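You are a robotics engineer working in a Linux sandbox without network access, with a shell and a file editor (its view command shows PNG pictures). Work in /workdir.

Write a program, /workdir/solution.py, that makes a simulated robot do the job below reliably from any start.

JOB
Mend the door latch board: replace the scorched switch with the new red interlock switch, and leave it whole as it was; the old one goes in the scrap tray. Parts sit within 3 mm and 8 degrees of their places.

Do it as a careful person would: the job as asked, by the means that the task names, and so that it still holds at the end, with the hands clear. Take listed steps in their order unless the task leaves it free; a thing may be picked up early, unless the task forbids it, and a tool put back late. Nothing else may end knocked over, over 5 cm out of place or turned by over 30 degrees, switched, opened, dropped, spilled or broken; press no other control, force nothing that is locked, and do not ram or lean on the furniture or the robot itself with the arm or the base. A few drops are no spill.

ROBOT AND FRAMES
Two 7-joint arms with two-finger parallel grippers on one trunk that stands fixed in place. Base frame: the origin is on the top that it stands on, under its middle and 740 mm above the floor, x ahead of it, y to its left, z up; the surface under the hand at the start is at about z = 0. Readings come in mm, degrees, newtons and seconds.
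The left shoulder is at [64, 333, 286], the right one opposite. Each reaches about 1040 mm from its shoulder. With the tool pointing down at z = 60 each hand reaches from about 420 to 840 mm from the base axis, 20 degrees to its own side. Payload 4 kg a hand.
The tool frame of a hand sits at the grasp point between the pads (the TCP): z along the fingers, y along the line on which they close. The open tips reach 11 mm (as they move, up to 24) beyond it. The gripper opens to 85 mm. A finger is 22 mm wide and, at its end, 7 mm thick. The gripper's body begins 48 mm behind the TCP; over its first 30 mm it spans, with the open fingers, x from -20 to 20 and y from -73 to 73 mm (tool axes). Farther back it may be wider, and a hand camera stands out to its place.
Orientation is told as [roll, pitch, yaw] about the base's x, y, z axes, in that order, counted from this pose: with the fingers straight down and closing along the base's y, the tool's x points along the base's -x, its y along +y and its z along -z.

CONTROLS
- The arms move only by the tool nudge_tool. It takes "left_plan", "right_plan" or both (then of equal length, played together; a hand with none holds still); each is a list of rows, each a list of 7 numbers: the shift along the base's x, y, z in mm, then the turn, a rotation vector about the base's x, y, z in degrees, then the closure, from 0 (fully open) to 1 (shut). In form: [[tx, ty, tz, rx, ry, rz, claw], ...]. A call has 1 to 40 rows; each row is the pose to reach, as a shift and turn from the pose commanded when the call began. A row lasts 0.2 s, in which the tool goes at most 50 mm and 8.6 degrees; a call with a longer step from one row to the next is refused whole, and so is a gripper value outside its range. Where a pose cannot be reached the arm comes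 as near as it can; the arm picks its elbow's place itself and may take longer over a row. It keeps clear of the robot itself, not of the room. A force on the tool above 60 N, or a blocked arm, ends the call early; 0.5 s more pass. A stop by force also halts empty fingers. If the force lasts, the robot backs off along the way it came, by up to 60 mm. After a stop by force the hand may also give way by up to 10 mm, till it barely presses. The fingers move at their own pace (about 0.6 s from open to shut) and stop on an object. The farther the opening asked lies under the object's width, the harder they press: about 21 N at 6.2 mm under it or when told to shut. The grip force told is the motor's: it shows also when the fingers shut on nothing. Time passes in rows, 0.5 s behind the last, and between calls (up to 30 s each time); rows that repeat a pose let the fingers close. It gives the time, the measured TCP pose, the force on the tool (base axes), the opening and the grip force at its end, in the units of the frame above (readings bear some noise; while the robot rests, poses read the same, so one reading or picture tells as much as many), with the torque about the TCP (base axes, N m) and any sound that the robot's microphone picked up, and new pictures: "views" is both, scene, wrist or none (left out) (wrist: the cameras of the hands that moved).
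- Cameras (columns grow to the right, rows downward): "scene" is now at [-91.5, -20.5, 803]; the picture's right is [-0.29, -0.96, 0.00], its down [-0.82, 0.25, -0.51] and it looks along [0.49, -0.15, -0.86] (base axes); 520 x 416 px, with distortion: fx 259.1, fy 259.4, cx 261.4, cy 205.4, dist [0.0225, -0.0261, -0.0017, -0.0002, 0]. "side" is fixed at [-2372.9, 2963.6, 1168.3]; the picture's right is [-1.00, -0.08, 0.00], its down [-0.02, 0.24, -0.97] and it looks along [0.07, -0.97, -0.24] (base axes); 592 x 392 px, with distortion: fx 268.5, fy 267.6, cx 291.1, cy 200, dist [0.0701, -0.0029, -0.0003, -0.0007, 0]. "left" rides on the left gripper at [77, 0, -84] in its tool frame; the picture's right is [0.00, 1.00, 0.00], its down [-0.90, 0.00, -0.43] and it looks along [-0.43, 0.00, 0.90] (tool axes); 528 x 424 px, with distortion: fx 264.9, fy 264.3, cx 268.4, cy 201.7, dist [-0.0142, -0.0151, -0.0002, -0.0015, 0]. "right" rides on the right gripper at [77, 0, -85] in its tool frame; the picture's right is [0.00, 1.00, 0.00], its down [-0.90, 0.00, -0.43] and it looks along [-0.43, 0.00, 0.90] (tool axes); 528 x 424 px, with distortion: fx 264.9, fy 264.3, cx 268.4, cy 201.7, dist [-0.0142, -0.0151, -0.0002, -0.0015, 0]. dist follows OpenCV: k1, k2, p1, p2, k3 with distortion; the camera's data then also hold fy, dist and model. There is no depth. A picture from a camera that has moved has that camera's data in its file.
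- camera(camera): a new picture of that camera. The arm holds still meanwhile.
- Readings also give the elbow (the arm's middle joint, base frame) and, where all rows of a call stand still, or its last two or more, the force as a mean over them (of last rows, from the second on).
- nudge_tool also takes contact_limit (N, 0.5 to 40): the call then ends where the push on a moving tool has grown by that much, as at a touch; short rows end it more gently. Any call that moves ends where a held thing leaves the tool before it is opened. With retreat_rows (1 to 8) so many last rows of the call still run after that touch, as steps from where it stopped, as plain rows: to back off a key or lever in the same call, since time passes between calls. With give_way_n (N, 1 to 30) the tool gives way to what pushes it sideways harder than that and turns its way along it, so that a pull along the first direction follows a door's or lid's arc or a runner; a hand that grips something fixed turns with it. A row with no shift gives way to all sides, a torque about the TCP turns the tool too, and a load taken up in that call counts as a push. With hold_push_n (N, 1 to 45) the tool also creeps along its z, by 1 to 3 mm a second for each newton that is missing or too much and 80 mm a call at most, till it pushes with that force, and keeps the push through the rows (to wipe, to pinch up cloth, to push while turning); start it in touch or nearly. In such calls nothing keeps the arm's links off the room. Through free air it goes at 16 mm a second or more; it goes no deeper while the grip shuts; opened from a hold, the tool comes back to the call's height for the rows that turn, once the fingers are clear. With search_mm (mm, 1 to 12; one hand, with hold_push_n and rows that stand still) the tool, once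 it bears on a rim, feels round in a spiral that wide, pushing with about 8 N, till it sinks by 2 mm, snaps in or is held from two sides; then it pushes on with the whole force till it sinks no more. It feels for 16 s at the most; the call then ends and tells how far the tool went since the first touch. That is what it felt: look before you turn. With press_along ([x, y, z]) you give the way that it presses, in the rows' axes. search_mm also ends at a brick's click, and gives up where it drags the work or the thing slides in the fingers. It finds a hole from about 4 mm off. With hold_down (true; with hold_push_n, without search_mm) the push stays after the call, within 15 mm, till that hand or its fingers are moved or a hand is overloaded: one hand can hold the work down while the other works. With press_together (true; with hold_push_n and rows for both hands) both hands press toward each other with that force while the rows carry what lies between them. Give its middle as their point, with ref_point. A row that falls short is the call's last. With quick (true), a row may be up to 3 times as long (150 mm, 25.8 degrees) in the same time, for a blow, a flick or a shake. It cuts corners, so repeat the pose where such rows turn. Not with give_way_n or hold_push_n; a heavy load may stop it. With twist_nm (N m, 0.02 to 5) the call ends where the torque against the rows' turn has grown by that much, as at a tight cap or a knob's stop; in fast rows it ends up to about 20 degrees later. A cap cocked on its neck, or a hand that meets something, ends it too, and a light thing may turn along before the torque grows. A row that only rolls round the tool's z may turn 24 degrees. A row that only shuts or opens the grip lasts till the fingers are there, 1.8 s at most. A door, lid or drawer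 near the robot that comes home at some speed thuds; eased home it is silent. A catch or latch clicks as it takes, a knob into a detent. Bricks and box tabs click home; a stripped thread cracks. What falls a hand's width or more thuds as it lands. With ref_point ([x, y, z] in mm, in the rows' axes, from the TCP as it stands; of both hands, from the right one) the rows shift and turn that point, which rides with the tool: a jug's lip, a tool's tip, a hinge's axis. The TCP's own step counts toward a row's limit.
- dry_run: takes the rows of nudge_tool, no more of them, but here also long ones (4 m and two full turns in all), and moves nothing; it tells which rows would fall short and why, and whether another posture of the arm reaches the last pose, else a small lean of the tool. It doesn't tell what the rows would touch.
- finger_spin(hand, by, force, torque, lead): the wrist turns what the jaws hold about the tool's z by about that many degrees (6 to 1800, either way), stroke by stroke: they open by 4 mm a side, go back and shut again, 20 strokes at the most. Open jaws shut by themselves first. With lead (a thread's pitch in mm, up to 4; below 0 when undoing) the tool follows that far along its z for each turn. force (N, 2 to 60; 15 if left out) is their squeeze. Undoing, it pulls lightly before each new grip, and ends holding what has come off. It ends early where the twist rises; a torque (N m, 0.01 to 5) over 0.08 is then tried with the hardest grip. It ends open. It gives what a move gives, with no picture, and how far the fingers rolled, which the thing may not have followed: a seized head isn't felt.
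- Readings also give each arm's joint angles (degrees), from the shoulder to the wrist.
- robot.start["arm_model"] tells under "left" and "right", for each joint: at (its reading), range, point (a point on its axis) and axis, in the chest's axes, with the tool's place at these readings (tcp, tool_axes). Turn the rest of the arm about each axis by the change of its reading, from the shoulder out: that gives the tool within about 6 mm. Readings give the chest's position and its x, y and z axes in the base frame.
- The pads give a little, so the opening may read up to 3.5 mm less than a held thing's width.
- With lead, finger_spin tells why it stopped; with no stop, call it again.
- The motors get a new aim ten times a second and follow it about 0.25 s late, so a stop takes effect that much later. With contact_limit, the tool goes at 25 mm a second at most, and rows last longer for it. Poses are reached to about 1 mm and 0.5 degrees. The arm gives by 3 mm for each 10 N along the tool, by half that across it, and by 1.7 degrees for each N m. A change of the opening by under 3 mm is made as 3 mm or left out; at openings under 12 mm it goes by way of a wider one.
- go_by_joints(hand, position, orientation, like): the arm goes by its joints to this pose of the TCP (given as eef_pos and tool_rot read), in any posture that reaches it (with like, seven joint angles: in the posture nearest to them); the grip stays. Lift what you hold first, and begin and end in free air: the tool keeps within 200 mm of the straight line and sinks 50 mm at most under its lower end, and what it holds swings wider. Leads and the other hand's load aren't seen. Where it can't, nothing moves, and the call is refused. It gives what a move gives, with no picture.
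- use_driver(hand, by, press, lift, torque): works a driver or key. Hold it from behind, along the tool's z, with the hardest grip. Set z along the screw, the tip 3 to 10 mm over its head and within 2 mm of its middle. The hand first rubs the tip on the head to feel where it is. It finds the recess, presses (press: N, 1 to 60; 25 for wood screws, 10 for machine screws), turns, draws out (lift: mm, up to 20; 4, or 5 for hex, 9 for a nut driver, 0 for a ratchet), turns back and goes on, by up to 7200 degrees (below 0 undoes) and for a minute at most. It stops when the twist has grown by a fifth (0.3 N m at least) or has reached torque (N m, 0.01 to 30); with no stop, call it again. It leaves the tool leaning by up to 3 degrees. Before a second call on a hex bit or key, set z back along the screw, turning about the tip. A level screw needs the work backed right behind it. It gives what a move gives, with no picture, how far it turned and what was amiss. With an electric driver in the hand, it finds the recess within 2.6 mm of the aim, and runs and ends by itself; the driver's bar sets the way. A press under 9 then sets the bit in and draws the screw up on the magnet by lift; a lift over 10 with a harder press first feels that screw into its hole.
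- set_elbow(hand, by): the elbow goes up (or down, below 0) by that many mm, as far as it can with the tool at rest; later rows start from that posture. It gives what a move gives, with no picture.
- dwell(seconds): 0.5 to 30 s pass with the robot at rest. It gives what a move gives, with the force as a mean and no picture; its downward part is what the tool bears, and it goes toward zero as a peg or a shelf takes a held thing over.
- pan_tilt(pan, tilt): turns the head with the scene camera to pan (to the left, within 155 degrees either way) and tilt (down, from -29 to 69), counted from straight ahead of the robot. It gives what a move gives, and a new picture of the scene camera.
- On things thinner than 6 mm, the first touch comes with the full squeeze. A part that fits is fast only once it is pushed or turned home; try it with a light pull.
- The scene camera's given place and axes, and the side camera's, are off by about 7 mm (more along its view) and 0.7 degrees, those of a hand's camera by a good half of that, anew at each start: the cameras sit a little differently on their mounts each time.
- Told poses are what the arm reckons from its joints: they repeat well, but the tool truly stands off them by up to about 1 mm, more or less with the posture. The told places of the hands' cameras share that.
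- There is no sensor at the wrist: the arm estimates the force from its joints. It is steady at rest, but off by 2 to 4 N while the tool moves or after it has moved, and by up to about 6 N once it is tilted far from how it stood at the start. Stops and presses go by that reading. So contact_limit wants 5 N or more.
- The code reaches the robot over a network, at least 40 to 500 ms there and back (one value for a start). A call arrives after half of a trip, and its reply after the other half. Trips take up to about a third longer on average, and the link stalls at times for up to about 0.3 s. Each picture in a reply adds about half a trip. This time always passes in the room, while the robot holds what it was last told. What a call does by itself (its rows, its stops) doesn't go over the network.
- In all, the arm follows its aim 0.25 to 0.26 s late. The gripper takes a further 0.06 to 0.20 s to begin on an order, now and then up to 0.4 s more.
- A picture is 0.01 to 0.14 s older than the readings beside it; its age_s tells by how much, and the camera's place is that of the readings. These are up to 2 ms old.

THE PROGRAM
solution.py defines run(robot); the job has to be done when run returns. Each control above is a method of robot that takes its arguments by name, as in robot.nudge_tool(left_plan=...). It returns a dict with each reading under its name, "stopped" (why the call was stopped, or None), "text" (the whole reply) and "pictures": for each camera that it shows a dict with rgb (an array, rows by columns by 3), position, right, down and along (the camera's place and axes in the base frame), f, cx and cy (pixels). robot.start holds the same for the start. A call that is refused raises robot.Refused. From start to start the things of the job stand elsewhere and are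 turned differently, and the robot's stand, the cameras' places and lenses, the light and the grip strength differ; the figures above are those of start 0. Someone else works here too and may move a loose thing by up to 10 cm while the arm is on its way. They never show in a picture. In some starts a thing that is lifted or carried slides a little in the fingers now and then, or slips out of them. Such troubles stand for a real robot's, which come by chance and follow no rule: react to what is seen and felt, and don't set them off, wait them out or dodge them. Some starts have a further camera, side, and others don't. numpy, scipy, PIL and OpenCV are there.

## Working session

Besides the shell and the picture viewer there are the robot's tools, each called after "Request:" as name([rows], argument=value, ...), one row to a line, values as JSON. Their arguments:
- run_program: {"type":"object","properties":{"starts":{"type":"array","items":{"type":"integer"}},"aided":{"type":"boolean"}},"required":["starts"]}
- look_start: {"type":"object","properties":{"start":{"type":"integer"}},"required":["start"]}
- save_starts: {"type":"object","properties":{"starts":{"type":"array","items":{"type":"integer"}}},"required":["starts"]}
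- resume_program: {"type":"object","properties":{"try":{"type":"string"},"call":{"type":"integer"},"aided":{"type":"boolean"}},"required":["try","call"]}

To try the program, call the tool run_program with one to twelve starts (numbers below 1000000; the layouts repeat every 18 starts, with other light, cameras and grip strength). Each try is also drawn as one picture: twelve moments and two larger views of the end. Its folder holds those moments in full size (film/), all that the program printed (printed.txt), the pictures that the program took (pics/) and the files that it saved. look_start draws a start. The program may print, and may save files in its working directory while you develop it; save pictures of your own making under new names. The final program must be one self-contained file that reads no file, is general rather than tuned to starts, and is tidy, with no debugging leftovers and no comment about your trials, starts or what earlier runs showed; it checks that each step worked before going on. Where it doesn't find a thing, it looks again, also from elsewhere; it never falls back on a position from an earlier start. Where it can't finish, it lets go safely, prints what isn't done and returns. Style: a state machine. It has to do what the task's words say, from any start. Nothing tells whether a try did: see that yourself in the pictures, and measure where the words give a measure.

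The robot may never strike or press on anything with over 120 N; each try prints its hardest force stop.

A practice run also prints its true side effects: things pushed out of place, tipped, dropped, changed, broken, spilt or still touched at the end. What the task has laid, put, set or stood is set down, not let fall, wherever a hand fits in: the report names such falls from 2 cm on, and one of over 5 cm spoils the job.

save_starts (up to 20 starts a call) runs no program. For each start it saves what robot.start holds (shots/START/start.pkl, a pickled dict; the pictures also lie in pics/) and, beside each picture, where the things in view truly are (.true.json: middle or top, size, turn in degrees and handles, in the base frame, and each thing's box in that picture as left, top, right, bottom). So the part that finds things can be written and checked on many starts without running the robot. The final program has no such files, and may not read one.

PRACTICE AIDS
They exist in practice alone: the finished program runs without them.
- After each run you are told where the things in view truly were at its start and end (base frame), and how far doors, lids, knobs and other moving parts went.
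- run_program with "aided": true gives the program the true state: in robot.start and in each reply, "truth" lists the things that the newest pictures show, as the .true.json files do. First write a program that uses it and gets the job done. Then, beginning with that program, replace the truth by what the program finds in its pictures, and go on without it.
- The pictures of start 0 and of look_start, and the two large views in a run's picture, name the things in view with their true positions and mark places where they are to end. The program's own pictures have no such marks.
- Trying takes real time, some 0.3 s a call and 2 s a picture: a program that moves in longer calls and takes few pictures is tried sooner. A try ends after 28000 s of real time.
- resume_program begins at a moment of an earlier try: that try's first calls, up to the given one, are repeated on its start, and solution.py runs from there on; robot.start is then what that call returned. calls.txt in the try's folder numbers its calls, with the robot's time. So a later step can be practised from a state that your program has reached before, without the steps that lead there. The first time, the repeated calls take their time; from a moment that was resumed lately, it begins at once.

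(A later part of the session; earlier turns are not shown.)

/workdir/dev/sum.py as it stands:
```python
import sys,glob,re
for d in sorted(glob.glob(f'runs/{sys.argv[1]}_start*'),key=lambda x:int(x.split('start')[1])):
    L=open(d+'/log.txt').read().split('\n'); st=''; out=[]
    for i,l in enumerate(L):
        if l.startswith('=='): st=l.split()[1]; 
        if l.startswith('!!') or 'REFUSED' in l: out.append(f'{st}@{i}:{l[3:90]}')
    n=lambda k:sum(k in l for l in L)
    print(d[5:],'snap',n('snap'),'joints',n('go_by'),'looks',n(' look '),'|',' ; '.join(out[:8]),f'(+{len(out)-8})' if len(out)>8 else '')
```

Request:
run_program(starts=[1,2,3,4,5,6])

```text
start 1: the program ran to its end; ended at 287 s after 159 calls; force stops 0; side effects: none; picture: runs/013_start1/film.png
truly, at the start (base frame, mm): latch board middle [227.0, 143.0, 24.0], turned -115.0 degrees; grey monitor switch middle [246.0, 176.0, 24.0], turned -115.0 degrees; red interlock switch middle [99.0, 27.0, 5.0], turned 154.0 degrees; blue sensing switch middle [213.0, 103.0, 24.0], turned -115.0 degrees; keeper bar middle [227.0, 143.0, 34.0], turned -115.0 degrees; retainer cap middle [255.0, 205.0, 47.0], turned -115.0 degrees; retainer cap middle [198.0, 81.0, 47.0], turned -115.0 degrees; scorched switch middle [230.0, 140.0, 24.0], turned -115.0 degrees; scrap top [187.0, -135.0, 4.0], turned -90.0 degrees; leaflet middle [428.0, 249.0, 133.0], turned -91.0 degrees; scrap tray middle [187.0, -135.0, 12.0], turned -90.0 degrees
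truly, at the end (base frame, mm): latch board middle [227.0, 143.0, 24.0], turned -115.0 degrees; grey monitor switch middle [246.0, 176.0, 24.0], turned -115.0 degrees; red interlock switch middle [230.0, 140.0, 24.0], turned -115.0 degrees; blue sensing switch middle [213.0, 103.0, 24.0], turned -115.0 degrees; keeper bar middle [227.0, 143.0, 34.0], turned -114.0 degrees; retainer cap middle [255.0, 205.0, 47.0], turned 5.0 degrees; retainer cap middle [198.0, 81.0, 47.0], turned 155.0 degrees; scorched switch middle [184.0, -142.0, 9.0], turned 150.0 degrees; scrap top [187.0, -135.0, 4.0], turned -90.0 degrees; scrap tray middle [187.0, -135.0, 12.0], turned -90.0 degrees; leaflet middle [428.0, 249.0, 133.0], turned -91.0 degrees
The latch board is mended.

start 2: the program ran to its end; ended at 301 s after 180 calls; force stops 0; side effects: none; picture: runs/013_start2/film.png
truly, at the start (base frame, mm): latch board middle [251.0, 51.0, 24.0], turned -114.0 degrees; grey monitor switch middle [270.0, 85.0, 24.0], turned -114.0 degrees; blue sensing switch middle [238.0, 12.0, 24.0], turned -114.0 degrees; keeper bar middle [251.0, 51.0, 34.0], turned -114.0 degrees; retainer cap middle [278.0, 113.0, 47.0], turned -114.0 degrees; scorched switch middle [254.0, 48.0, 24.0], turned -114.0 degrees; scrap top [237.0, -185.0, 4.0], turned -90.0 degrees; leaflet middle [477.0, 53.0, 133.0], turned -81.0 degrees; scrap tray middle [237.0, -185.0, 12.0], turned -90.0 degrees
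truly, at the end (base frame, mm): latch board middle [251.0, 51.0, 24.0], turned -114.0 degrees; grey monitor switch middle [270.0, 85.0, 24.0], turned -114.0 degrees; red interlock switch middle [254.0, 48.0, 24.0], turned -114.0 degrees; blue sensing switch middle [238.0, 12.0, 24.0], turned -114.0 degrees; keeper bar middle [250.0, 51.0, 34.0], turned -114.0 degrees; retainer cap middle [278.0, 113.0, 47.0], turned -114.0 degrees; retainer cap middle [223.0, -11.0, 47.0], turned -174.0 degrees; scorched switch middle [243.0, -190.0, 9.0], turned -120.0 degrees; scrap top [237.0, -185.0, 4.0], turned -90.0 degrees; scrap tray middle [237.0, -185.0, 12.0], turned -90.0 degrees; leaflet middle [477.0, 53.0, 133.0], turned -81.0 degrees
The latch board is mended.

start 3: the program ran to its end; ended at 264 s after 157 calls; force stops 0; side effects: none; picture: runs/013_start3/film.png
truly, at the start (base frame, mm): latch board middle [301.0, -131.0, 24.0], turned -41.0 degrees; grey monitor switch middle [274.0, -103.0, 24.0], turned -41.0 degrees; blue sensing switch middle [335.0, -155.0, 24.0], turned -41.0 degrees; keeper bar middle [301.0, -131.0, 34.0], turned -41.0 degrees; retainer cap middle [352.0, -176.0, 47.0], turned -41.0 degrees; scorched switch middle [305.0, -129.0, 24.0], turned -41.0 degrees; scrap top [440.0, -317.0, 4.0], turned -45.0 degrees; leaflet middle [490.0, -5.0, 133.0], turned -53.0 degrees; scrap tray middle [440.0, -317.0, 12.0], turned -45.0 degrees
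truly, at the end (base frame, mm): latch board middle [301.0, -131.0, 24.0], turned -41.0 degrees; grey monitor switch middle [274.0, -103.0, 24.0], turned -41.0 degrees; red interlock switch middle [304.0, -129.0, 24.0], turned -41.0 degrees; blue sensing switch middle [335.0, -155.0, 24.0], turned -41.0 degrees; keeper bar middle [301.0, -132.0, 34.0], turned -41.0 degrees; retainer cap middle [249.0, -87.0, 47.0], turned -40.0 degrees; retainer cap middle [352.0, -176.0, 47.0], turned -161.0 degrees; scorched switch middle [441.0, -313.0, 9.0], turned 15.0 degrees; scrap top [440.0, -317.0, 4.0], turned -45.0 degrees; scrap tray middle [440.0, -317.0, 12.0], turned -45.0 degrees; leaflet middle [490.0, -5.0, 133.0], turned -53.0 degrees
The latch board is mended.

start 4: the program ran to its end; ended at 303 s after 177 calls; force stops 0; side effects: none; picture: runs/013_start4/film.png
truly, at the start (base frame, mm): latch board middle [305.0, -338.0, 24.0], turned 7.0 degrees; grey monitor switch middle [266.0, -338.0, 24.0], turned 7.0 degrees; red interlock switch middle [371.0, -205.0, 5.0], turned 54.0 degrees; blue sensing switch middle [346.0, -329.0, 24.0], turned 7.0 degrees; keeper bar middle [305.0, -338.0, 34.0], turned 7.0 degrees; retainer cap middle [373.0, -330.0, 47.0], turned 7.0 degrees; scorched switch middle [306.0, -333.0, 24.0], turned 7.0 degrees; scrap top [511.0, -387.0, 4.0], turned -45.0 degrees; leaflet middle [529.0, -47.0, 133.0], turned -45.0 degrees; scrap tray middle [511.0, -387.0, 12.0], turned -45.0 degrees
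truly, at the end (base frame, mm): latch board middle [305.0, -337.0, 24.0], turned 6.0 degrees; grey monitor switch middle [266.0, -338.0, 24.0], turned 6.0 degrees; red interlock switch middle [306.0, -333.0, 24.0], turned 6.0 degrees; blue sensing switch middle [345.0, -329.0, 24.0], turned 6.0 degrees; keeper bar middle [305.0, -338.0, 34.0], turned 6.0 degrees; retainer cap middle [237.0, -345.0, 47.0], turned 6.0 degrees; retainer cap middle [372.0, -330.0, 47.0], turned -54.0 degrees; scorched switch middle [510.0, -380.0, 9.0], turned 15.0 degrees; scrap top [511.0, -387.0, 4.0], turned -45.0 degrees; scrap tray middle [511.0, -387.0, 12.0], turned -45.0 degrees; leaflet middle [529.0, -47.0, 133.0], turned -45.0 degrees
The latch board is mended.

start 5: the program ran to its end; ended at 255 s after 157 calls; force stops 0; side effects: none; picture: runs/013_start5/film.png
truly, at the start (base frame, mm): latch board middle [217.0, 119.0, 24.0], turned -105.0 degrees; grey monitor switch middle [231.0, 156.0, 24.0], turned -105.0 degrees; red interlock switch middle [241.0, 350.0, 5.0], turned -170.0 degrees; blue sensing switch middle [211.0, 79.0, 24.0], turned -105.0 degrees; keeper bar middle [217.0, 119.0, 34.0], turned -105.0 degrees; retainer cap middle [235.0, 185.0, 47.0], turned -105.0 degrees; retainer cap middle [199.0, 54.0, 47.0], turned -105.0 degrees; scorched switch middle [221.0, 117.0, 24.0], turned -105.0 degrees; scrap top [187.0, -135.0, 4.0], turned -90.0 degrees; leaflet middle [442.0, 168.0, 133.0], turned -78.0 degrees; scrap tray middle [187.0, -135.0, 12.0], turned -90.0 degrees
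truly, at the end (base frame, mm): latch board middle [217.0, 119.0, 24.0], turned -105.0 degrees; grey monitor switch middle [231.0, 156.0, 24.0], turned -105.0 degrees; red interlock switch middle [221.0, 117.0, 24.0], turned -105.0 degrees; blue sensing switch middle [211.0, 79.0, 24.0], turned -105.0 degrees; keeper bar middle [217.0, 120.0, 34.0], turned -105.0 degrees; retainer cap middle [235.0, 185.0, 47.0], turned -76.0 degrees; retainer cap middle [199.0, 54.0, 47.0], turned -106.0 degrees; scrap tray middle [187.0, -135.0, 12.0], turned -90.0 degrees; leaflet middle [442.0, 168.0, 133.0], turned -78.0 degrees
The latch board is mended.

start 6: the program ran to its end; ended at 280 s after 158 calls; force stops 0; side effects: none; picture: runs/013_start6/film.png
truly, at the start (base frame, mm): latch board middle [207.0, 12.0, 24.0], turned -135.0 degrees; grey monitor switch middle [237.0, 36.0, 24.0], turned -135.0 degrees; red interlock switch middle [234.0, 179.0, 5.0], turned -96.0 degrees; keeper bar middle [207.0, 12.0, 34.0], turned -135.0 degrees; retainer cap middle [255.0, 59.0, 47.0], turned -135.0 degrees; retainer cap middle [159.0, -36.0, 47.0], turned -135.0 degrees; scorched switch middle [209.0, 8.0, 24.0], turned -135.0 degrees; scrap top [237.0, -185.0, 4.0], turned -90.0 degrees; leaflet middle [472.0, 10.0, 133.0], turned -75.0 degrees; scrap tray middle [237.0, -185.0, 12.0], turned -90.0 degrees
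truly, at the end (base frame, mm): latch board middle [207.0, 11.0, 24.0], turned -135.0 degrees; grey monitor switch middle [237.0, 36.0, 24.0], turned -135.0 degrees; red interlock switch middle [209.0, 8.0, 24.0], turned -135.0 degrees; blue sensing switch middle [181.0, -21.0, 24.0], turned -135.0 degrees; keeper bar middle [207.0, 11.0, 34.0], turned -135.0 degrees; retainer cap middle [255.0, 59.0, 47.0], turned -15.0 degrees; retainer cap middle [159.0, -37.0, 47.0], turned 133.0 degrees; scorched switch middle [236.0, -186.0, 9.0], turned 150.0 degrees; scrap top [237.0, -185.0, 4.0], turned -90.0 degrees; scrap tray middle [237.0, -185.0, 12.0], turned -90.0 degrees; leaflet middle [472.0, 10.0, 133.0], turned -75.0 degrees
The latch board is mended.
```

```bash
cd /workdir && python3 dev/sum.py 013
```

```text
013_start1 snap 2 joints 4 looks 44 |  
013_start2 snap 2 joints 13 looks 48 |  
013_start3 snap 2 joints 2 looks 44 |  
013_start4 snap 2 joints 10 looks 48 |  
013_start5 snap 2 joints 2 looks 44 |  
013_start6 snap 2 joints 3 looks 44 |  
```

```bash
cd /workdir && ls && cat build.sh && wc -l src/*.py dev/debug.py && cat src/a_geometry.py src/b_seeing.py
```

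```text
__pycache__
build.sh
dev
pics
runs
shots
solution.py
src
start0
view
#!/bin/bash
cd /workdir; cat src/[a-z]_*.py > solution.py
[ "$1" = final ] || cat dev/debug.py >> solution.py
python3 -m py_compile solution.py && wc -l solution.py
  116 src/a_geometry.py
  218 src/b_seeing.py
  151 src/c_things.py
  321 src/d_arm.py
  138 src/e_room.py
  450 src/f_job.py
   65 dev/debug.py
 1459 total
"""Mends the microwave door latch board.

The two retainer caps and the keeper bar are taken off and laid aside, the scorched
switch goes into the scrap tray, the red switch goes onto its pins, and bar and caps
are put back. Everything is found with the hand cameras. One arm works at a time while
the other stands folded over its base. Lengths are in mm, angles in degrees.
"""
import copy
import itertools
from dataclasses import dataclass
from enum import Enum, auto
from typing import Callable

import cv2
import numpy as np
from scipy.optimize import least_squares
from scipy.spatial.transform import Rotation


class Trouble(Exception):
    """A step did not work; the job looks at things afresh and goes on from there."""


# --------------------------------------------------------------------------- geometry

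UP = np.array([0.0, 0.0, 1.0])
FINGERS_DOWN = np.diag([-1.0, 1.0, -1.0])
FULL_OPENING = 85.3
TIP_REACH = 24.4            # nearly shut fingertips beyond the TCP
PAD_HALF_WIDTH = 11.0


def wrap(angle):
    return (angle + 180.0) % 360.0 - 180.0


def turn(vector):
    return Rotation.from_rotvec(vector, degrees=True).as_matrix()


def turn_vector(matrix):
    return Rotation.from_matrix(matrix).as_rotvec(degrees=True)


def heading(angle):
    return np.array([np.cos(np.radians(angle)), np.sin(np.radians(angle)), 0.0])


def bearing(vector):
    return np.degrees(np.arctan2(vector[1], vector[0]))


def flat_distance(a, b):
    return np.linalg.norm((np.asarray(a) - b)[..., :2], axis=-1)


def flat_grid(xs, ys, z):
    return np.array([(x, y, z) for x in xs for y in ys], float)


class Pose:
    """A place p and axes R. Yaw is about the vertical, tilt about the pose's own y."""

    def __init__(self, p=(0.0, 0.0, 0.0), R=None):
        self.p = np.array(p, float)
        self.R = np.eye(3) if R is None else R

    @classmethod
    def of_thing(cls, p, yaw=0.0, tilt=0.0):
        return cls(p, turn([0, 0, yaw]) @ turn([0, tilt, 0]))

    @classmethod
    def of_tool(cls, p, yaw, tilt=0.0):
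        return cls(p, cls.of_thing(p, yaw, tilt).R @ FINGERS_DOWN)

    def __matmul__(self, other):
        return Pose(self.apply(other.p), self.R @ other.R)

    def apply(self, points):
        return np.asarray(points, float) @ self.R.T + self.p

    def local(self, points):
        return (np.asarray(points, float) - self.p) @ self.R

    def inverse(self):
        return Pose(-self.p @ self.R, self.R.T)

    def shifted(self, shift):
        return Pose(self.p + shift, self.R)

    def turned(self, yaw):
        return Pose(self.p, turn(yaw * UP) @ self.R)

    def at_height(self, z):
        return Pose([self.p[0], self.p[1], z], self.R)

    def toward(self, other, share):
        rotation = turn(share * turn_vector(other.R @ self.R.T))
        return Pose(self.p + share * (other.p - self.p), rotation @ self.R)

    def apart(self, other):
        """The distance and the angle to another pose."""
        return np.linalg.norm(other.p - self.p), np.linalg.norm(turn_vector(other.R @ self.R.T))

    def is_near(self, other, distance, angle):
        return np.all(np.less(self.apart(other), (distance, angle)))

    @property
    def yaw(self):
        return bearing(self.R[:, 1]) - 90.0

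    @property
    def tilt(self):
        return np.degrees(np.arctan(-self.R[2, 0] / self.R[2, 2]))



# ----------------------------------------------------------------------------- seeing

MAT_COLOUR = np.array([0.726, 1.0, 0.86], np.float32)      # the green mat in white light
COLOURS = {     # bounds on log(red / green), log(blue / green) and log(brightness)
    "green": ((-0.7, -0.45, -9), (-0.15, 0.05, 9)),
    "white": ((-0.14, -0.25, 0.0), (0.16, 0.2, 9)),
    "dark": ((-0.14, -0.25, -9), (0.2, 0.35, -0.1)),
    "yellow": ((-0.05, -3.0, -9), (0.36, -0.5, 9)),
    "gold": ((-0.05, -3.0, -9), (0.45, -0.28, 9)),
    "orange": ((0.36, -3.0, -9), (3.0, -0.26, 9)),
    "red": ((0.25, -0.26, -9), (3.0, 0.4, 9)),
    "blue": ((-3.0, 0.25, -9), (0.0, 3.0, 9)),
}


class View:
    """One picture of a hand camera, balanced on the mat's colour."""

    def __init__(self, picture, tool, opening, mount):
        axes = np.array([picture["right"], picture["down"], picture["along"]]).T
        self.camera = Pose(picture["position"], Rotation.from_matrix(axes).as_matrix()) @ mount
        self.tool = tool
        self.focal = np.array([picture["f"], picture.get("fy", picture["f"])])
        self.centre = np.array([picture["cx"], picture["cy"]])
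        self.distortion = picture.get("dist", np.zeros(5))
        self.clear = np.ones(picture["rgb"].shape[:2], np.float32)
        for finger in finger_corners(opening):
            self.hide(tool.apply(finger))
        rgb = cv2.GaussianBlur(picture["rgb"].astype(np.float32), (0, 0), 0.7) + 4.0
        self.rgb = rgb / self.mat_colour(rgb) * MAT_COLOUR
        red, green, blue = np.log(self.rgb).transpose(2, 0, 1)
        self.tones = np.dstack([red - green, blue - green, green])

    def mat_colour(self, rgb):
        """The mat is the greenest wide thing in a picture."""
        pixels = rgb[::3, ::3][self.clear[::3, ::3] > 0]
        greenness = np.log(pixels[:, 1] / pixels[:, 0])
        mat = pixels[np.abs(greenness - np.percentile(greenness, 88) + 0.03) < 0.08]
        return np.median(mat, axis=0)

    def project(self, points, camera=None):
        local = (camera or self.camera).local(points)
        x, y = np.moveaxis(local[..., :2] / np.maximum(local[..., 2:], 10.0), -1, 0)
        k1, k2, p1, p2, k3 = self.distortion
        r2 = np.minimum(x * x + y * y, 2.0)
        gain = 1 + r2 * (k1 + r2 * (k2 + r2 * k3)) + 2 * (p1 * y + p2 * x) * (r2 < 2.0)
        return np.stack([x * gain + p2 * r2, y * gain + p1 * r2], axis=-1) * self.focal + self.centre

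    def hide(self, corners, margin=3):
        """Leaves out of account what the convex solid with these corners covers."""
        hull = cv2.convexHull(np.clip(self.project(corners), -9999, 9999).astype(np.int32))
        cv2.fillConvexPoly(self.clear, hull, 0.0)
        cv2.polylines(self.clear, [hull], True, 0.0, 2 * margin)

    def without(self, solids):
        """This view with some more solids hidden."""
        view = copy.copy(self)
        view.clear = self.clear.copy()
        for corners in solids:
            view.hide(corners)
        return view

    def colour(self, name):
        low, high = COLOURS[name]
        return cv2.inRange(self.tones, low, high).astype(np.float32) / 255.0

    def votes(self, colour, pixels):
        """At each pixel 1 for the colour, -1 for another and 0 where nothing is seen."""
        return sample((2.0 * self.colour(colour) - 1.0) * self.clear, pixels)

    def share(self, colour, points):
        """How much of what is seen at these points has the colour."""
        pixels = self.project(points)
        seen = sample(self.clear, pixels)
        return (sample(self.colour(colour), pixels) * seen).sum() / max(seen.sum(), 1.0)


def finger_corners(opening):
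    """The corners of convex solids that hold the fingers and the palm, in the tool frame."""
    gap = opening / 2.0 + 1.0
    tip = TIP_REACH - 13.5 * (opening / FULL_OPENING) ** 2.5
    finger = [(11, gap, tip), (11, gap + 6, tip), (13, gap, tip - 65), (13, gap + 22, tip - 42)]
    link = [(15, gap + 8, tip - 45), (15, gap + 26, tip - 42), (20, 12, -70), (20, 66, -75)]
    solids = [[(x * front, y * side, z) for x, y, z in corners for front in (-1, 1)]
              for corners in (finger, link) for side in (-1, 1)]
    return np.array(solids, float)


def sample(image, pixels, interpolation=cv2.INTER_LINEAR):
    """The picture's values at these pixels; 0 outside it."""
    grid = np.clip(pixels, -9, 9999).astype(np.float32)
    return cv2.remap(image, grid if grid.ndim == 3 else grid[None], None,
                     interpolation).reshape(grid.shape[:-1])


def grid_points(centre, radius, step, z):
    """A level square lattice; rows run along y, columns along x."""
    offsets = np.arange(-int(radius / step), int(radius / step) + 1) * step
    x, y = np.meshgrid(centre[0] + offsets, centre[1] + offsets)
    return np.dstack([x, y, np.full_like(x, z)])


def inside(points, rectangle):
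    x_low, x_high, y_low, y_high = rectangle
    x, y = points[..., 0], points[..., 1]
    return (x >= x_low) & (x <= x_high) & (y >= y_low) & (y <= y_high)


@dataclass(frozen=True)
class Patch:
    """A level area of a thing or round it that has a colour, or with weight < 0 has not."""
    colour: str
    weight: float
    rectangle: tuple
    hole: tuple = (1, 0, 1, 0)

    def covers(self, points):
        return inside(points, self.rectangle) & ~inside(points, self.hole)


def spot(views, shape, centre, radius, floor=0.0, allowed=None):
    """The best match of a shape's colour pattern, seen from above: its score and its pose."""
    reach = max(np.hypot(*np.abs(patch.rectangle).reshape(2, 2).max(1)) for patch in shape.patches)
    points = grid_points(centre, radius + reach, shape.grain, floor + shape.pattern_height)
    pixels = [view.project(points) for view in views]
    seen = np.maximum(sum(sample(view.clear, at) for view, at in zip(views, pixels)), 1.0)
    votes = {colour: sum(view.votes(colour, at) for view, at in zip(views, pixels)) / seen
             for colour in {patch.colour for patch in shape.patches}}
    barred = flat_distance(points, centre) > radius
    if allowed:
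        barred |= ~allowed(points)
    best = (-np.inf, None)
    for yaw in shape.search_yaws:
        local = Pose.of_thing((0, 0, 0), yaw).local(grid_points((0, 0), reach, shape.grain, 0))
        score = 0.0
        for patch in shape.patches:
            kernel = patch.covers(local).astype(np.float32)
            score += cv2.filter2D(votes[patch.colour], -1, kernel * patch.weight / kernel.sum())
        score[barred] = -np.inf
        index = np.unravel_index(score.argmax(), score.shape)
        if score[index] > best[0]:
            best = (score[index], Pose.of_thing(points[index] - shape.pattern_height * UP, yaw))
    return best


class Outline:
    """Points along a shape's silhouette in a view, and the picture's edge next to each."""

    def __init__(self, view, shape, pose, camera, reach):
        self.view = view
        corners = view.project(pose.apply(shape.corners), camera)
        hull = cv2.convexHull(corners.astype(np.float32), returnPoints=False).ravel()
        hull = np.r_[hull, hull[0]]
        sides = np.diff(corners[hull], axis=0)
        run = np.r_[0.0, np.cumsum(np.linalg.norm(sides, axis=1))]
        marks = np.linspace(0.0, run[-1], 201)[1:-1]
        points = np.stack([np.interp(marks, run, column) for column in shape.corners[hull].T], axis=1)
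        normals = sides[np.searchsorted(run, marks) - 1] @ [[0, -1], [1, 0]]
        normals /= np.linalg.norm(normals, axis=1, keepdims=True)
        pixels = view.project(pose.apply(points), camera)
        seen = sample(view.clear, pixels) > 0.99

        across = np.arange(-reach - 1.0, reach + 1.01, 0.25)
        lines = pixels[:, None] + across[:, None] * normals[:, None]
        profiles = sample(shape.contrast(view), lines, cv2.INTER_CUBIC)
        unhidden = sample(view.clear, lines) > 0.99
        fall = (profiles[:, :-4] - profiles[:, 4:]) * unhidden[:, :-4] * unhidden[:, 4:]
        peak = np.clip(fall.argmax(axis=1), 2, fall.shape[1] - 3)
        before, top, after = (fall[np.arange(len(peak)), peak + k] for k in (-2, 0, 2))
        offset = across[peak + 2] + 0.25 * (before - after) / np.minimum(before - 2 * top + after, -1e-6)
        found = seen & (top > shape.least_edge) & (top >= np.maximum(before, after))

        self.seen = points[seen]
        self.points, self.normals = points[found], normals[found]
        self.edges = (pixels + offset[:, None] * normals)[found]

    def misses(self, pose, camera):
        """By how many pixels the silhouette lies outside the edges."""
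        return ((self.view.project(pose.apply(self.points), camera) - self.edges) * self.normals).sum(1)


@dataclass
class Fit:
    pose: Pose
    mount: Pose         # the correction found for the camera's place
    support: float      # the share of the visible silhouette that lies on an edge


def fit_outline(views, shape, pose, spread, axes=np.eye(3), mount_spread=(0,) * 6, reaches=(8, 4, 2, 2)):
    """Shifts and turns a shape, about `axes` and within `spread`, till it matches the views."""
    scale = np.r_[spread, mount_spread, 0.4]
    free = np.flatnonzero(scale)

    def unpack(values):
        change = np.zeros(len(scale))
        change[free] = values * scale[free]
        moved = Pose(pose.p + axes @ change[:3], turn(axes @ change[3:6]) @ pose.R)
        return moved, Pose(change[6:9], turn(change[9:12])), change[12]

    def misses(values):
        moved, mount, swell = unpack(values)
        return np.concatenate([line.misses(moved, line.view.camera @ mount) + swell for line in lines])

    values = np.zeros(len(free))
    for reach in reaches:
        moved, mount, _ = unpack(values)
        lines = [Outline(view, shape, moved, view.camera @ mount, reach) for view in views]
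        values = least_squares(lambda v: np.r_[misses(v), v * np.r_[np.full(len(v) - 1, 0.3), 1.0]],
                               values, loss="cauchy", f_scale=0.2 * reach, max_nfev=25).x
    seen = np.vstack([line.seen for line in lines])
    met = np.vstack([line.points for line in lines])[np.abs(misses(values)) < 0.8]
    support = len(met) / max(len(seen), 40)
    if shape.ends_from:
        ends_met, ends_seen = ((np.abs(points[:, 0]) > shape.ends_from).sum() for points in (met, seen))
        support = min(support, 0.25 + ends_met / max(ends_seen, 6))
    return Fit(*unpack(values)[:2], support)
```

```bash
cd /workdir && cat src/c_things.py src/e_room.py
```

```text
# ----------------------------------------------------------------------------- things

def block(length, width, bottom, top, radius=0.0):
    """The corners of an upright block with rounded upright edges."""
    angles = np.arange(7.5, 360.0, 15.0) if radius else np.arange(45.0, 360.0, 90.0)
    ring = np.array([np.sign(heading(angle)) * [length / 2 - radius, width / 2 - radius, 0]
                     + radius * heading(angle) for angle in angles])
    return np.vstack([ring + z * UP for z in {bottom, top}])


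def lightness(view):
    return (view.rgb.mean(axis=2) / 2.0) ** 2


def redness(view):
    red, green = view.rgb[..., 0], view.rgb[..., 1]
    return 2.0 * (red - green) / (red + green + 0.2)


def yellowness(view):
    red, blue = view.rgb[..., 0], view.rgb[..., 2]
    return 2.0 * (red - blue) / (red + blue + 0.2)


def drabness(view):
    return redness(view) - 0.6 * view.tones[..., 2]


@dataclass(frozen=True, eq=False)
class Shape:
    """What a kind of thing looks like. Its frame lies in the middle of its underside."""
    corners: np.ndarray         # of the solid whose silhouette is fitted
    contrast: Callable          # a picture in which the thing is lighter than what is round it
    least_edge: float
    patches: tuple              # its colour pattern from above
    pattern_height: float
    grain: float                # the step in which the pattern is sought
    search_yaws: range
    end_mark: tuple = None      # a colour and points that tell one end from the other
    ends_from: float = None     # a slender thing matches only if its ends, beyond this x, do


PLATE_TOP, TRAY_FLOOR = 19.0, 4.0
BOARD = Shape(
    block(163.0, 76.2, PLATE_TOP, PLATE_TOP), lightness, 0.025,
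    (Patch("white", 0.45, (-79, 79, -36, 36), (-79, 79, -18, 18)),
     Patch("dark", 0.25, (-90, 90, -48, 48), (-83, 83, -40, 40)),
     Patch("green", 0.3, (-122, 122, -82, 82), (-106, 106, -68, 68))),
    PLATE_TOP, 3.0, range(0, 180, 5),
    ("blue", flat_grid(range(34, 47, 2), range(-8, 19, 2), 29.0)))
TRAY = Shape(
    block(120.0, 90.0, 24.0, 24.0, 12.0), yellowness, 0.08,
    (Patch("yellow", 0.6, (-55, 55, -40, 40)),
     Patch("yellow", -0.4, (-80, 80, -65, 65), (-66, 66, -51, 51))),
    14.0, 3.0, range(0, 180, 5))
LEAFLET = Shape(
    np.array([(x, y, z) for x in (-210, 210) for y, z in ((0, 0), (134, 265), (200, 0))], float),
    lightness, 0.05,
    (Patch("white", 0.25, (-205, 205, 4, 24)),
     Patch("green", -0.25, (-205, 205, 4, 24)),
     Patch("green", 0.3, (-210, 210, -20, -4)),
     Patch("green", 0.2, (-245, 245, -4, 20), (-218, 218, -4, 20))),
    0.0, 5.0, range(0, 360, 3))
SWITCH = Shape(
    block(16.0, 28.0, 0.0, 10.3, 1.5), redness, 0.08,
    (Patch("red", 0.6, (-7, 7, -13, 13)),
     Patch("red", -0.4, (-17, 17, -23, 23), (-11, 11, -17, 17))),
    7.0, 1.5, range(0, 180, 10),
    ("gold", flat_grid(np.arange(-5, 5.1, 0.5), range(17, 22), 5.0)))
BAR = Shape(
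    block(158.0, 16.0, 0.0, 10.0, 4.0), drabness, 0.06,
    (Patch("dark", 0.5, (-76, 76, -6, 6)),
     Patch("dark", -0.3, (-76, 76, -22, 22), (-76, 76, -13, 13)),
     Patch("dark", -0.2, (-96, 96, -8, 8), (-84, 84, -8, 8))),
    7.0, 2.0, range(0, 180, 3), ends_from=77.0)
CAP = Shape(
    block(18.0, 18.0, 0.0, 15.0, 9.0), redness, 0.08,
    (Patch("orange", 0.6, (-7, 7, -7, 7)),
     Patch("orange", -0.4, (-21, 21, -21, 21), (-15, 15, -15, 15))),
    8.0, 1.5, range(1))


class Place(Enum):
    BOARD = auto()      # on its pins or posts
    HAND = auto()
    LOOSE = auto()
    TRAY = auto()


class Thing:
    """Something on the table, and where it was last seen."""

    def __init__(self, name, shape, footprint):
        self.name, self.shape = name, shape
        self.footprint = np.array(footprint) / 2.0      # half its length and width
        self.pose = None
        self.lost = True

    def distance_to(self, points):
        outside = np.abs(self.pose.local(points)[..., :2]) - self.footprint
        return np.linalg.norm(np.maximum(outside, 0.0), axis=-1)

    def solid(self, height=None):
        top = height or self.shape.corners[:, 2].max()
        return self.pose.apply(block(*(2 * self.footprint), 0.0, top))


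class Part(Thing):
    """Something that is taken from the board or put on it."""

    def __init__(self, name, shape, footprint, place, seat, pin_length, width, holds, turns):
        super().__init__(name, shape, footprint)
        self.place = place
        self.lost = place is not Place.BOARD
        self.seat = Pose(seat)          # in the board's frame
        self.pin_length = pin_length    # how far its pins or posts rise over the seat
        self.width = width              # between the fingers
        self.holds = holds              # its poses in the tool's frame, each with a cost
        self.turns = turns              # the turns that leave it the same


def holds(yaws, shift, tip_gap):
    """Ways to hold a part from above, upright or leaning, with the tips just off its floor."""
    ways = []
    for yaw, tilt in itertools.product(yaws, (0, 12, -12, 24, -24)):
        lean = np.sin(np.radians(tilt))
        tips = shift + (tip_gap + PAD_HALF_WIDTH * abs(lean)) * UP
        tool = Pose.of_tool(tips, yaw, tilt) @ Pose([0, 0, -TIP_REACH])
        ways.append(((tilt / 12.0) ** 2 * 1.5, tool.inverse()))
    return ways


SEAT_LINE = 4.5     # posts and switches stand this far off the white plate's middle


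def switch_part(name, place):
    clear_of_plunger = np.array([0.0, 5.0, 0.0])
    return Part(name, SWITCH, (20, 44), place, (0, SEAT_LINE, PLATE_TOP), 7.0, 16.0,
                holds((90, -90), clear_of_plunger, 1.8), (0,))


def bar_part():
    return Part("keeper bar", BAR, (158, 16), Place.BOARD, (0, SEAT_LINE, 29.3), 18.7, 16.0,
                holds((0,), np.zeros(3), 1.8), (0, 180))


def cap_part(x):
    return Part("retainer cap", CAP, (18, 18), Place.BOARD, (x, SEAT_LINE, 40.0), 8.0, 18.0,
                holds((0,), np.zeros(3), 3.0), range(0, 360, 30))

# ------------------------------------------------------------------------------- room

FOUND = 0.45            # the least score of a colour pattern
MATCHED = 0.55          # the least support of an outline
SEARCH_RADIUS = 140.0   # how far from its last place a thing is sought at first
MAT_STEP, MAT_RADIUS = 5.0, 800.0
FINGER_ROOM = 38.0      # free mat kept round a part that is laid down


class Room:
    """What is known of the table and the things on it."""

    def __init__(self):
        self.leaflet = Thing("leaflet", LEAFLET, (420, 400))
        self.board = Thing("latch board", BOARD, (180, 108))
        self.tray = Thing("scrap tray", TRAY, (120, 90))
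        self.caps = [cap_part(-68.0), cap_part(68.0)]
        self.bar = bar_part()
        self.old = switch_part("scorched switch", Place.BOARD)
        self.new = switch_part("red interlock switch", Place.LOOSE)
        self.parts = [*self.caps, self.bar, self.old, self.new]
        self.things = [self.leaflet, self.board, self.tray, *self.parts]
        self.mat_points = grid_points((0.0, 0.0), MAT_RADIUS, MAT_STEP, 0.0)
        self.mat = np.zeros(self.mat_points.shape[:2], bool)        # where bare mat was seen

    def lost(self):
        return [thing for thing in self.things if thing.lost]

    def standing(self):
        """The things that take up room on the mat."""
        loose = [part for part in self.parts if part.place is Place.LOOSE]
        return [thing for thing in (self.board, self.tray, *loose) if not thing.lost]

    def clearance(self, balls):
        """How far these balls keep from the leaflet, the one tall thing on the table."""
        if self.leaflet.pose is None:
            return np.inf
        x, y, z = self.leaflet.pose.local(balls[:, :3]).T
        foot, ridge, back = LEAFLET.corners[:3, 1:]
        front_gap = (z * ridge[0] - y * ridge[1]) / np.linalg.norm(ridge - foot)
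        back_gap = (z * (back - ridge)[0] + (y - back[0]) * ridge[1]) / np.linalg.norm(ridge - back)
        across = np.maximum.reduce([front_gap, back_gap, z - ridge[1], np.zeros_like(z)])
        along = np.maximum(np.abs(x) - self.leaflet.footprint[0], 0.0)
        return (np.hypot(across, along) - balls[:, 3]).min() - 6.0

    # the mat

    def map_mat(self, views):
        for view in views:
            self.mat |= view.votes("green", view.project(self.mat_points)) > 0.9

    def on_map(self, values, points):
        return sample(values.astype(np.float32), (points[..., :2] + MAT_RADIUS) / MAT_STEP)

    def on_table(self, points):
        seen = np.argwhere(self.mat)[:, ::-1].astype(np.int32)
        table = cv2.fillConvexPoly(np.zeros(self.mat.shape, np.uint8), cv2.convexHull(seen), 1)
        return self.on_map(table, points) > 0.5

    def free_room(self, points):
        """How far the bare mat reaches round each point."""
        room = cv2.distanceTransform(self.mat.astype(np.uint8), cv2.DIST_L2, 5) * MAT_STEP
        return np.minimum.reduce([self.on_map(room, points)]
                                 + [thing.distance_to(points) for thing in self.standing()])

    def rule_out(self, point):
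        self.mat &= flat_distance(self.mat_points, point) > 20.0

    def free_spots(self, part, near):
        """Poses in which a part can be laid on the mat, each with a cost."""
        centres = grid_points(near, 360.0, 20.0, 0.0).reshape(-1, 3)
        spots = []
        for yaw in range(0, 360, 30):
            axis = np.linspace(-1, 1, 5)[:, None] * heading(yaw) * max(part.footprint[0] - 20.0, 0.0)
            room = self.free_room(centres[:, None] + axis).min(axis=1) - min(part.footprint.max(), 20.0)
            spots += [(flat_distance(centre, near) / 150.0, Pose.of_thing(centre, yaw))
                      for centre in centres[room > FINGER_ROOM]]
        return spots

    # finding things

    def floor_at(self, point):
        for thing, rim, height in ((self.board, 10.0, PLATE_TOP), (self.tray, 4.0, TRAY_FLOOR)):
            if not thing.lost and np.all(np.abs(thing.pose.local(point)[:2]) < thing.footprint - rim):
                return height
        return 0.0

    def apart_from_others(self, view, thing):
        """The view without the leaflet's drawings and the things that look like this one."""
        solids = [part.solid() for part in self.parts if part.shape is thing.shape
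                  and part is not thing and part.place is not Place.HAND and not part.lost]
        if thing.pose is None and not self.board.lost:
            solids.append(self.board.solid(40.0))
        return view.without(solids + [self.leaflet.pose.apply(LEAFLET.corners)])

    def search(self, thing, views, centre, radius):
        """Looks for a thing's colour pattern, and notes its rough pose if it is there."""
        if thing is self.leaflet:
            matches = [spot(views, LEAFLET, centre, radius)]
        elif self.leaflet.lost:
            return
        else:
            matches = [spot([self.apart_from_others(view, thing)], thing.shape, centre, radius,
                            allowed=self.on_table) for view in views]
        score, pose = max(matches, key=lambda match: match[0])
        if score > FOUND:
            floor = self.floor_at(pose.p) if thing in self.parts else 0.0
            self.note(thing, pose.at_height(floor), views)

    def note(self, thing, pose, views):
        """Takes a measured pose over, the right way round as far as the views tell."""
        if thing.pose and thing is not self.leaflet and abs(wrap(pose.yaw - thing.pose.yaw)) > 90:
            pose = pose.turned(180.0)
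        if thing.shape.end_mark:
            colour, points = thing.shape.end_mark
            this, other = (max(view.share(colour, way.apply(points)) for view in views)
                           for way in (pose, pose.turned(180.0)))
            if other > this + 0.08:
                pose = pose.turned(180.0)
        thing.pose, thing.lost = pose, False
        for part in self.parts:
            if thing is self.board and part.place is Place.BOARD:
                part.pose = pose @ part.seat

    def measure(self, thing, view):
        """Measures a thing that ought to be in view; it may have been moved a little way."""
        spread = (5, 5, 0, 0, 0, 4 if len(thing.shape.search_yaws) > 1 else 0)
        fit = fit_outline([view], thing.shape, thing.pose, spread)
        if fit.support < MATCHED:
            thing.lost = True
            self.search(thing, [view], thing.pose.p, SEARCH_RADIUS)
            fit = fit_outline([view], thing.shape, thing.pose, spread)
        if thing.lost or fit.support < MATCHED:
            thing.lost = True
            raise Trouble(f"the {thing.name} is not where it was")
        self.note(thing, fit.pose, [view])
```

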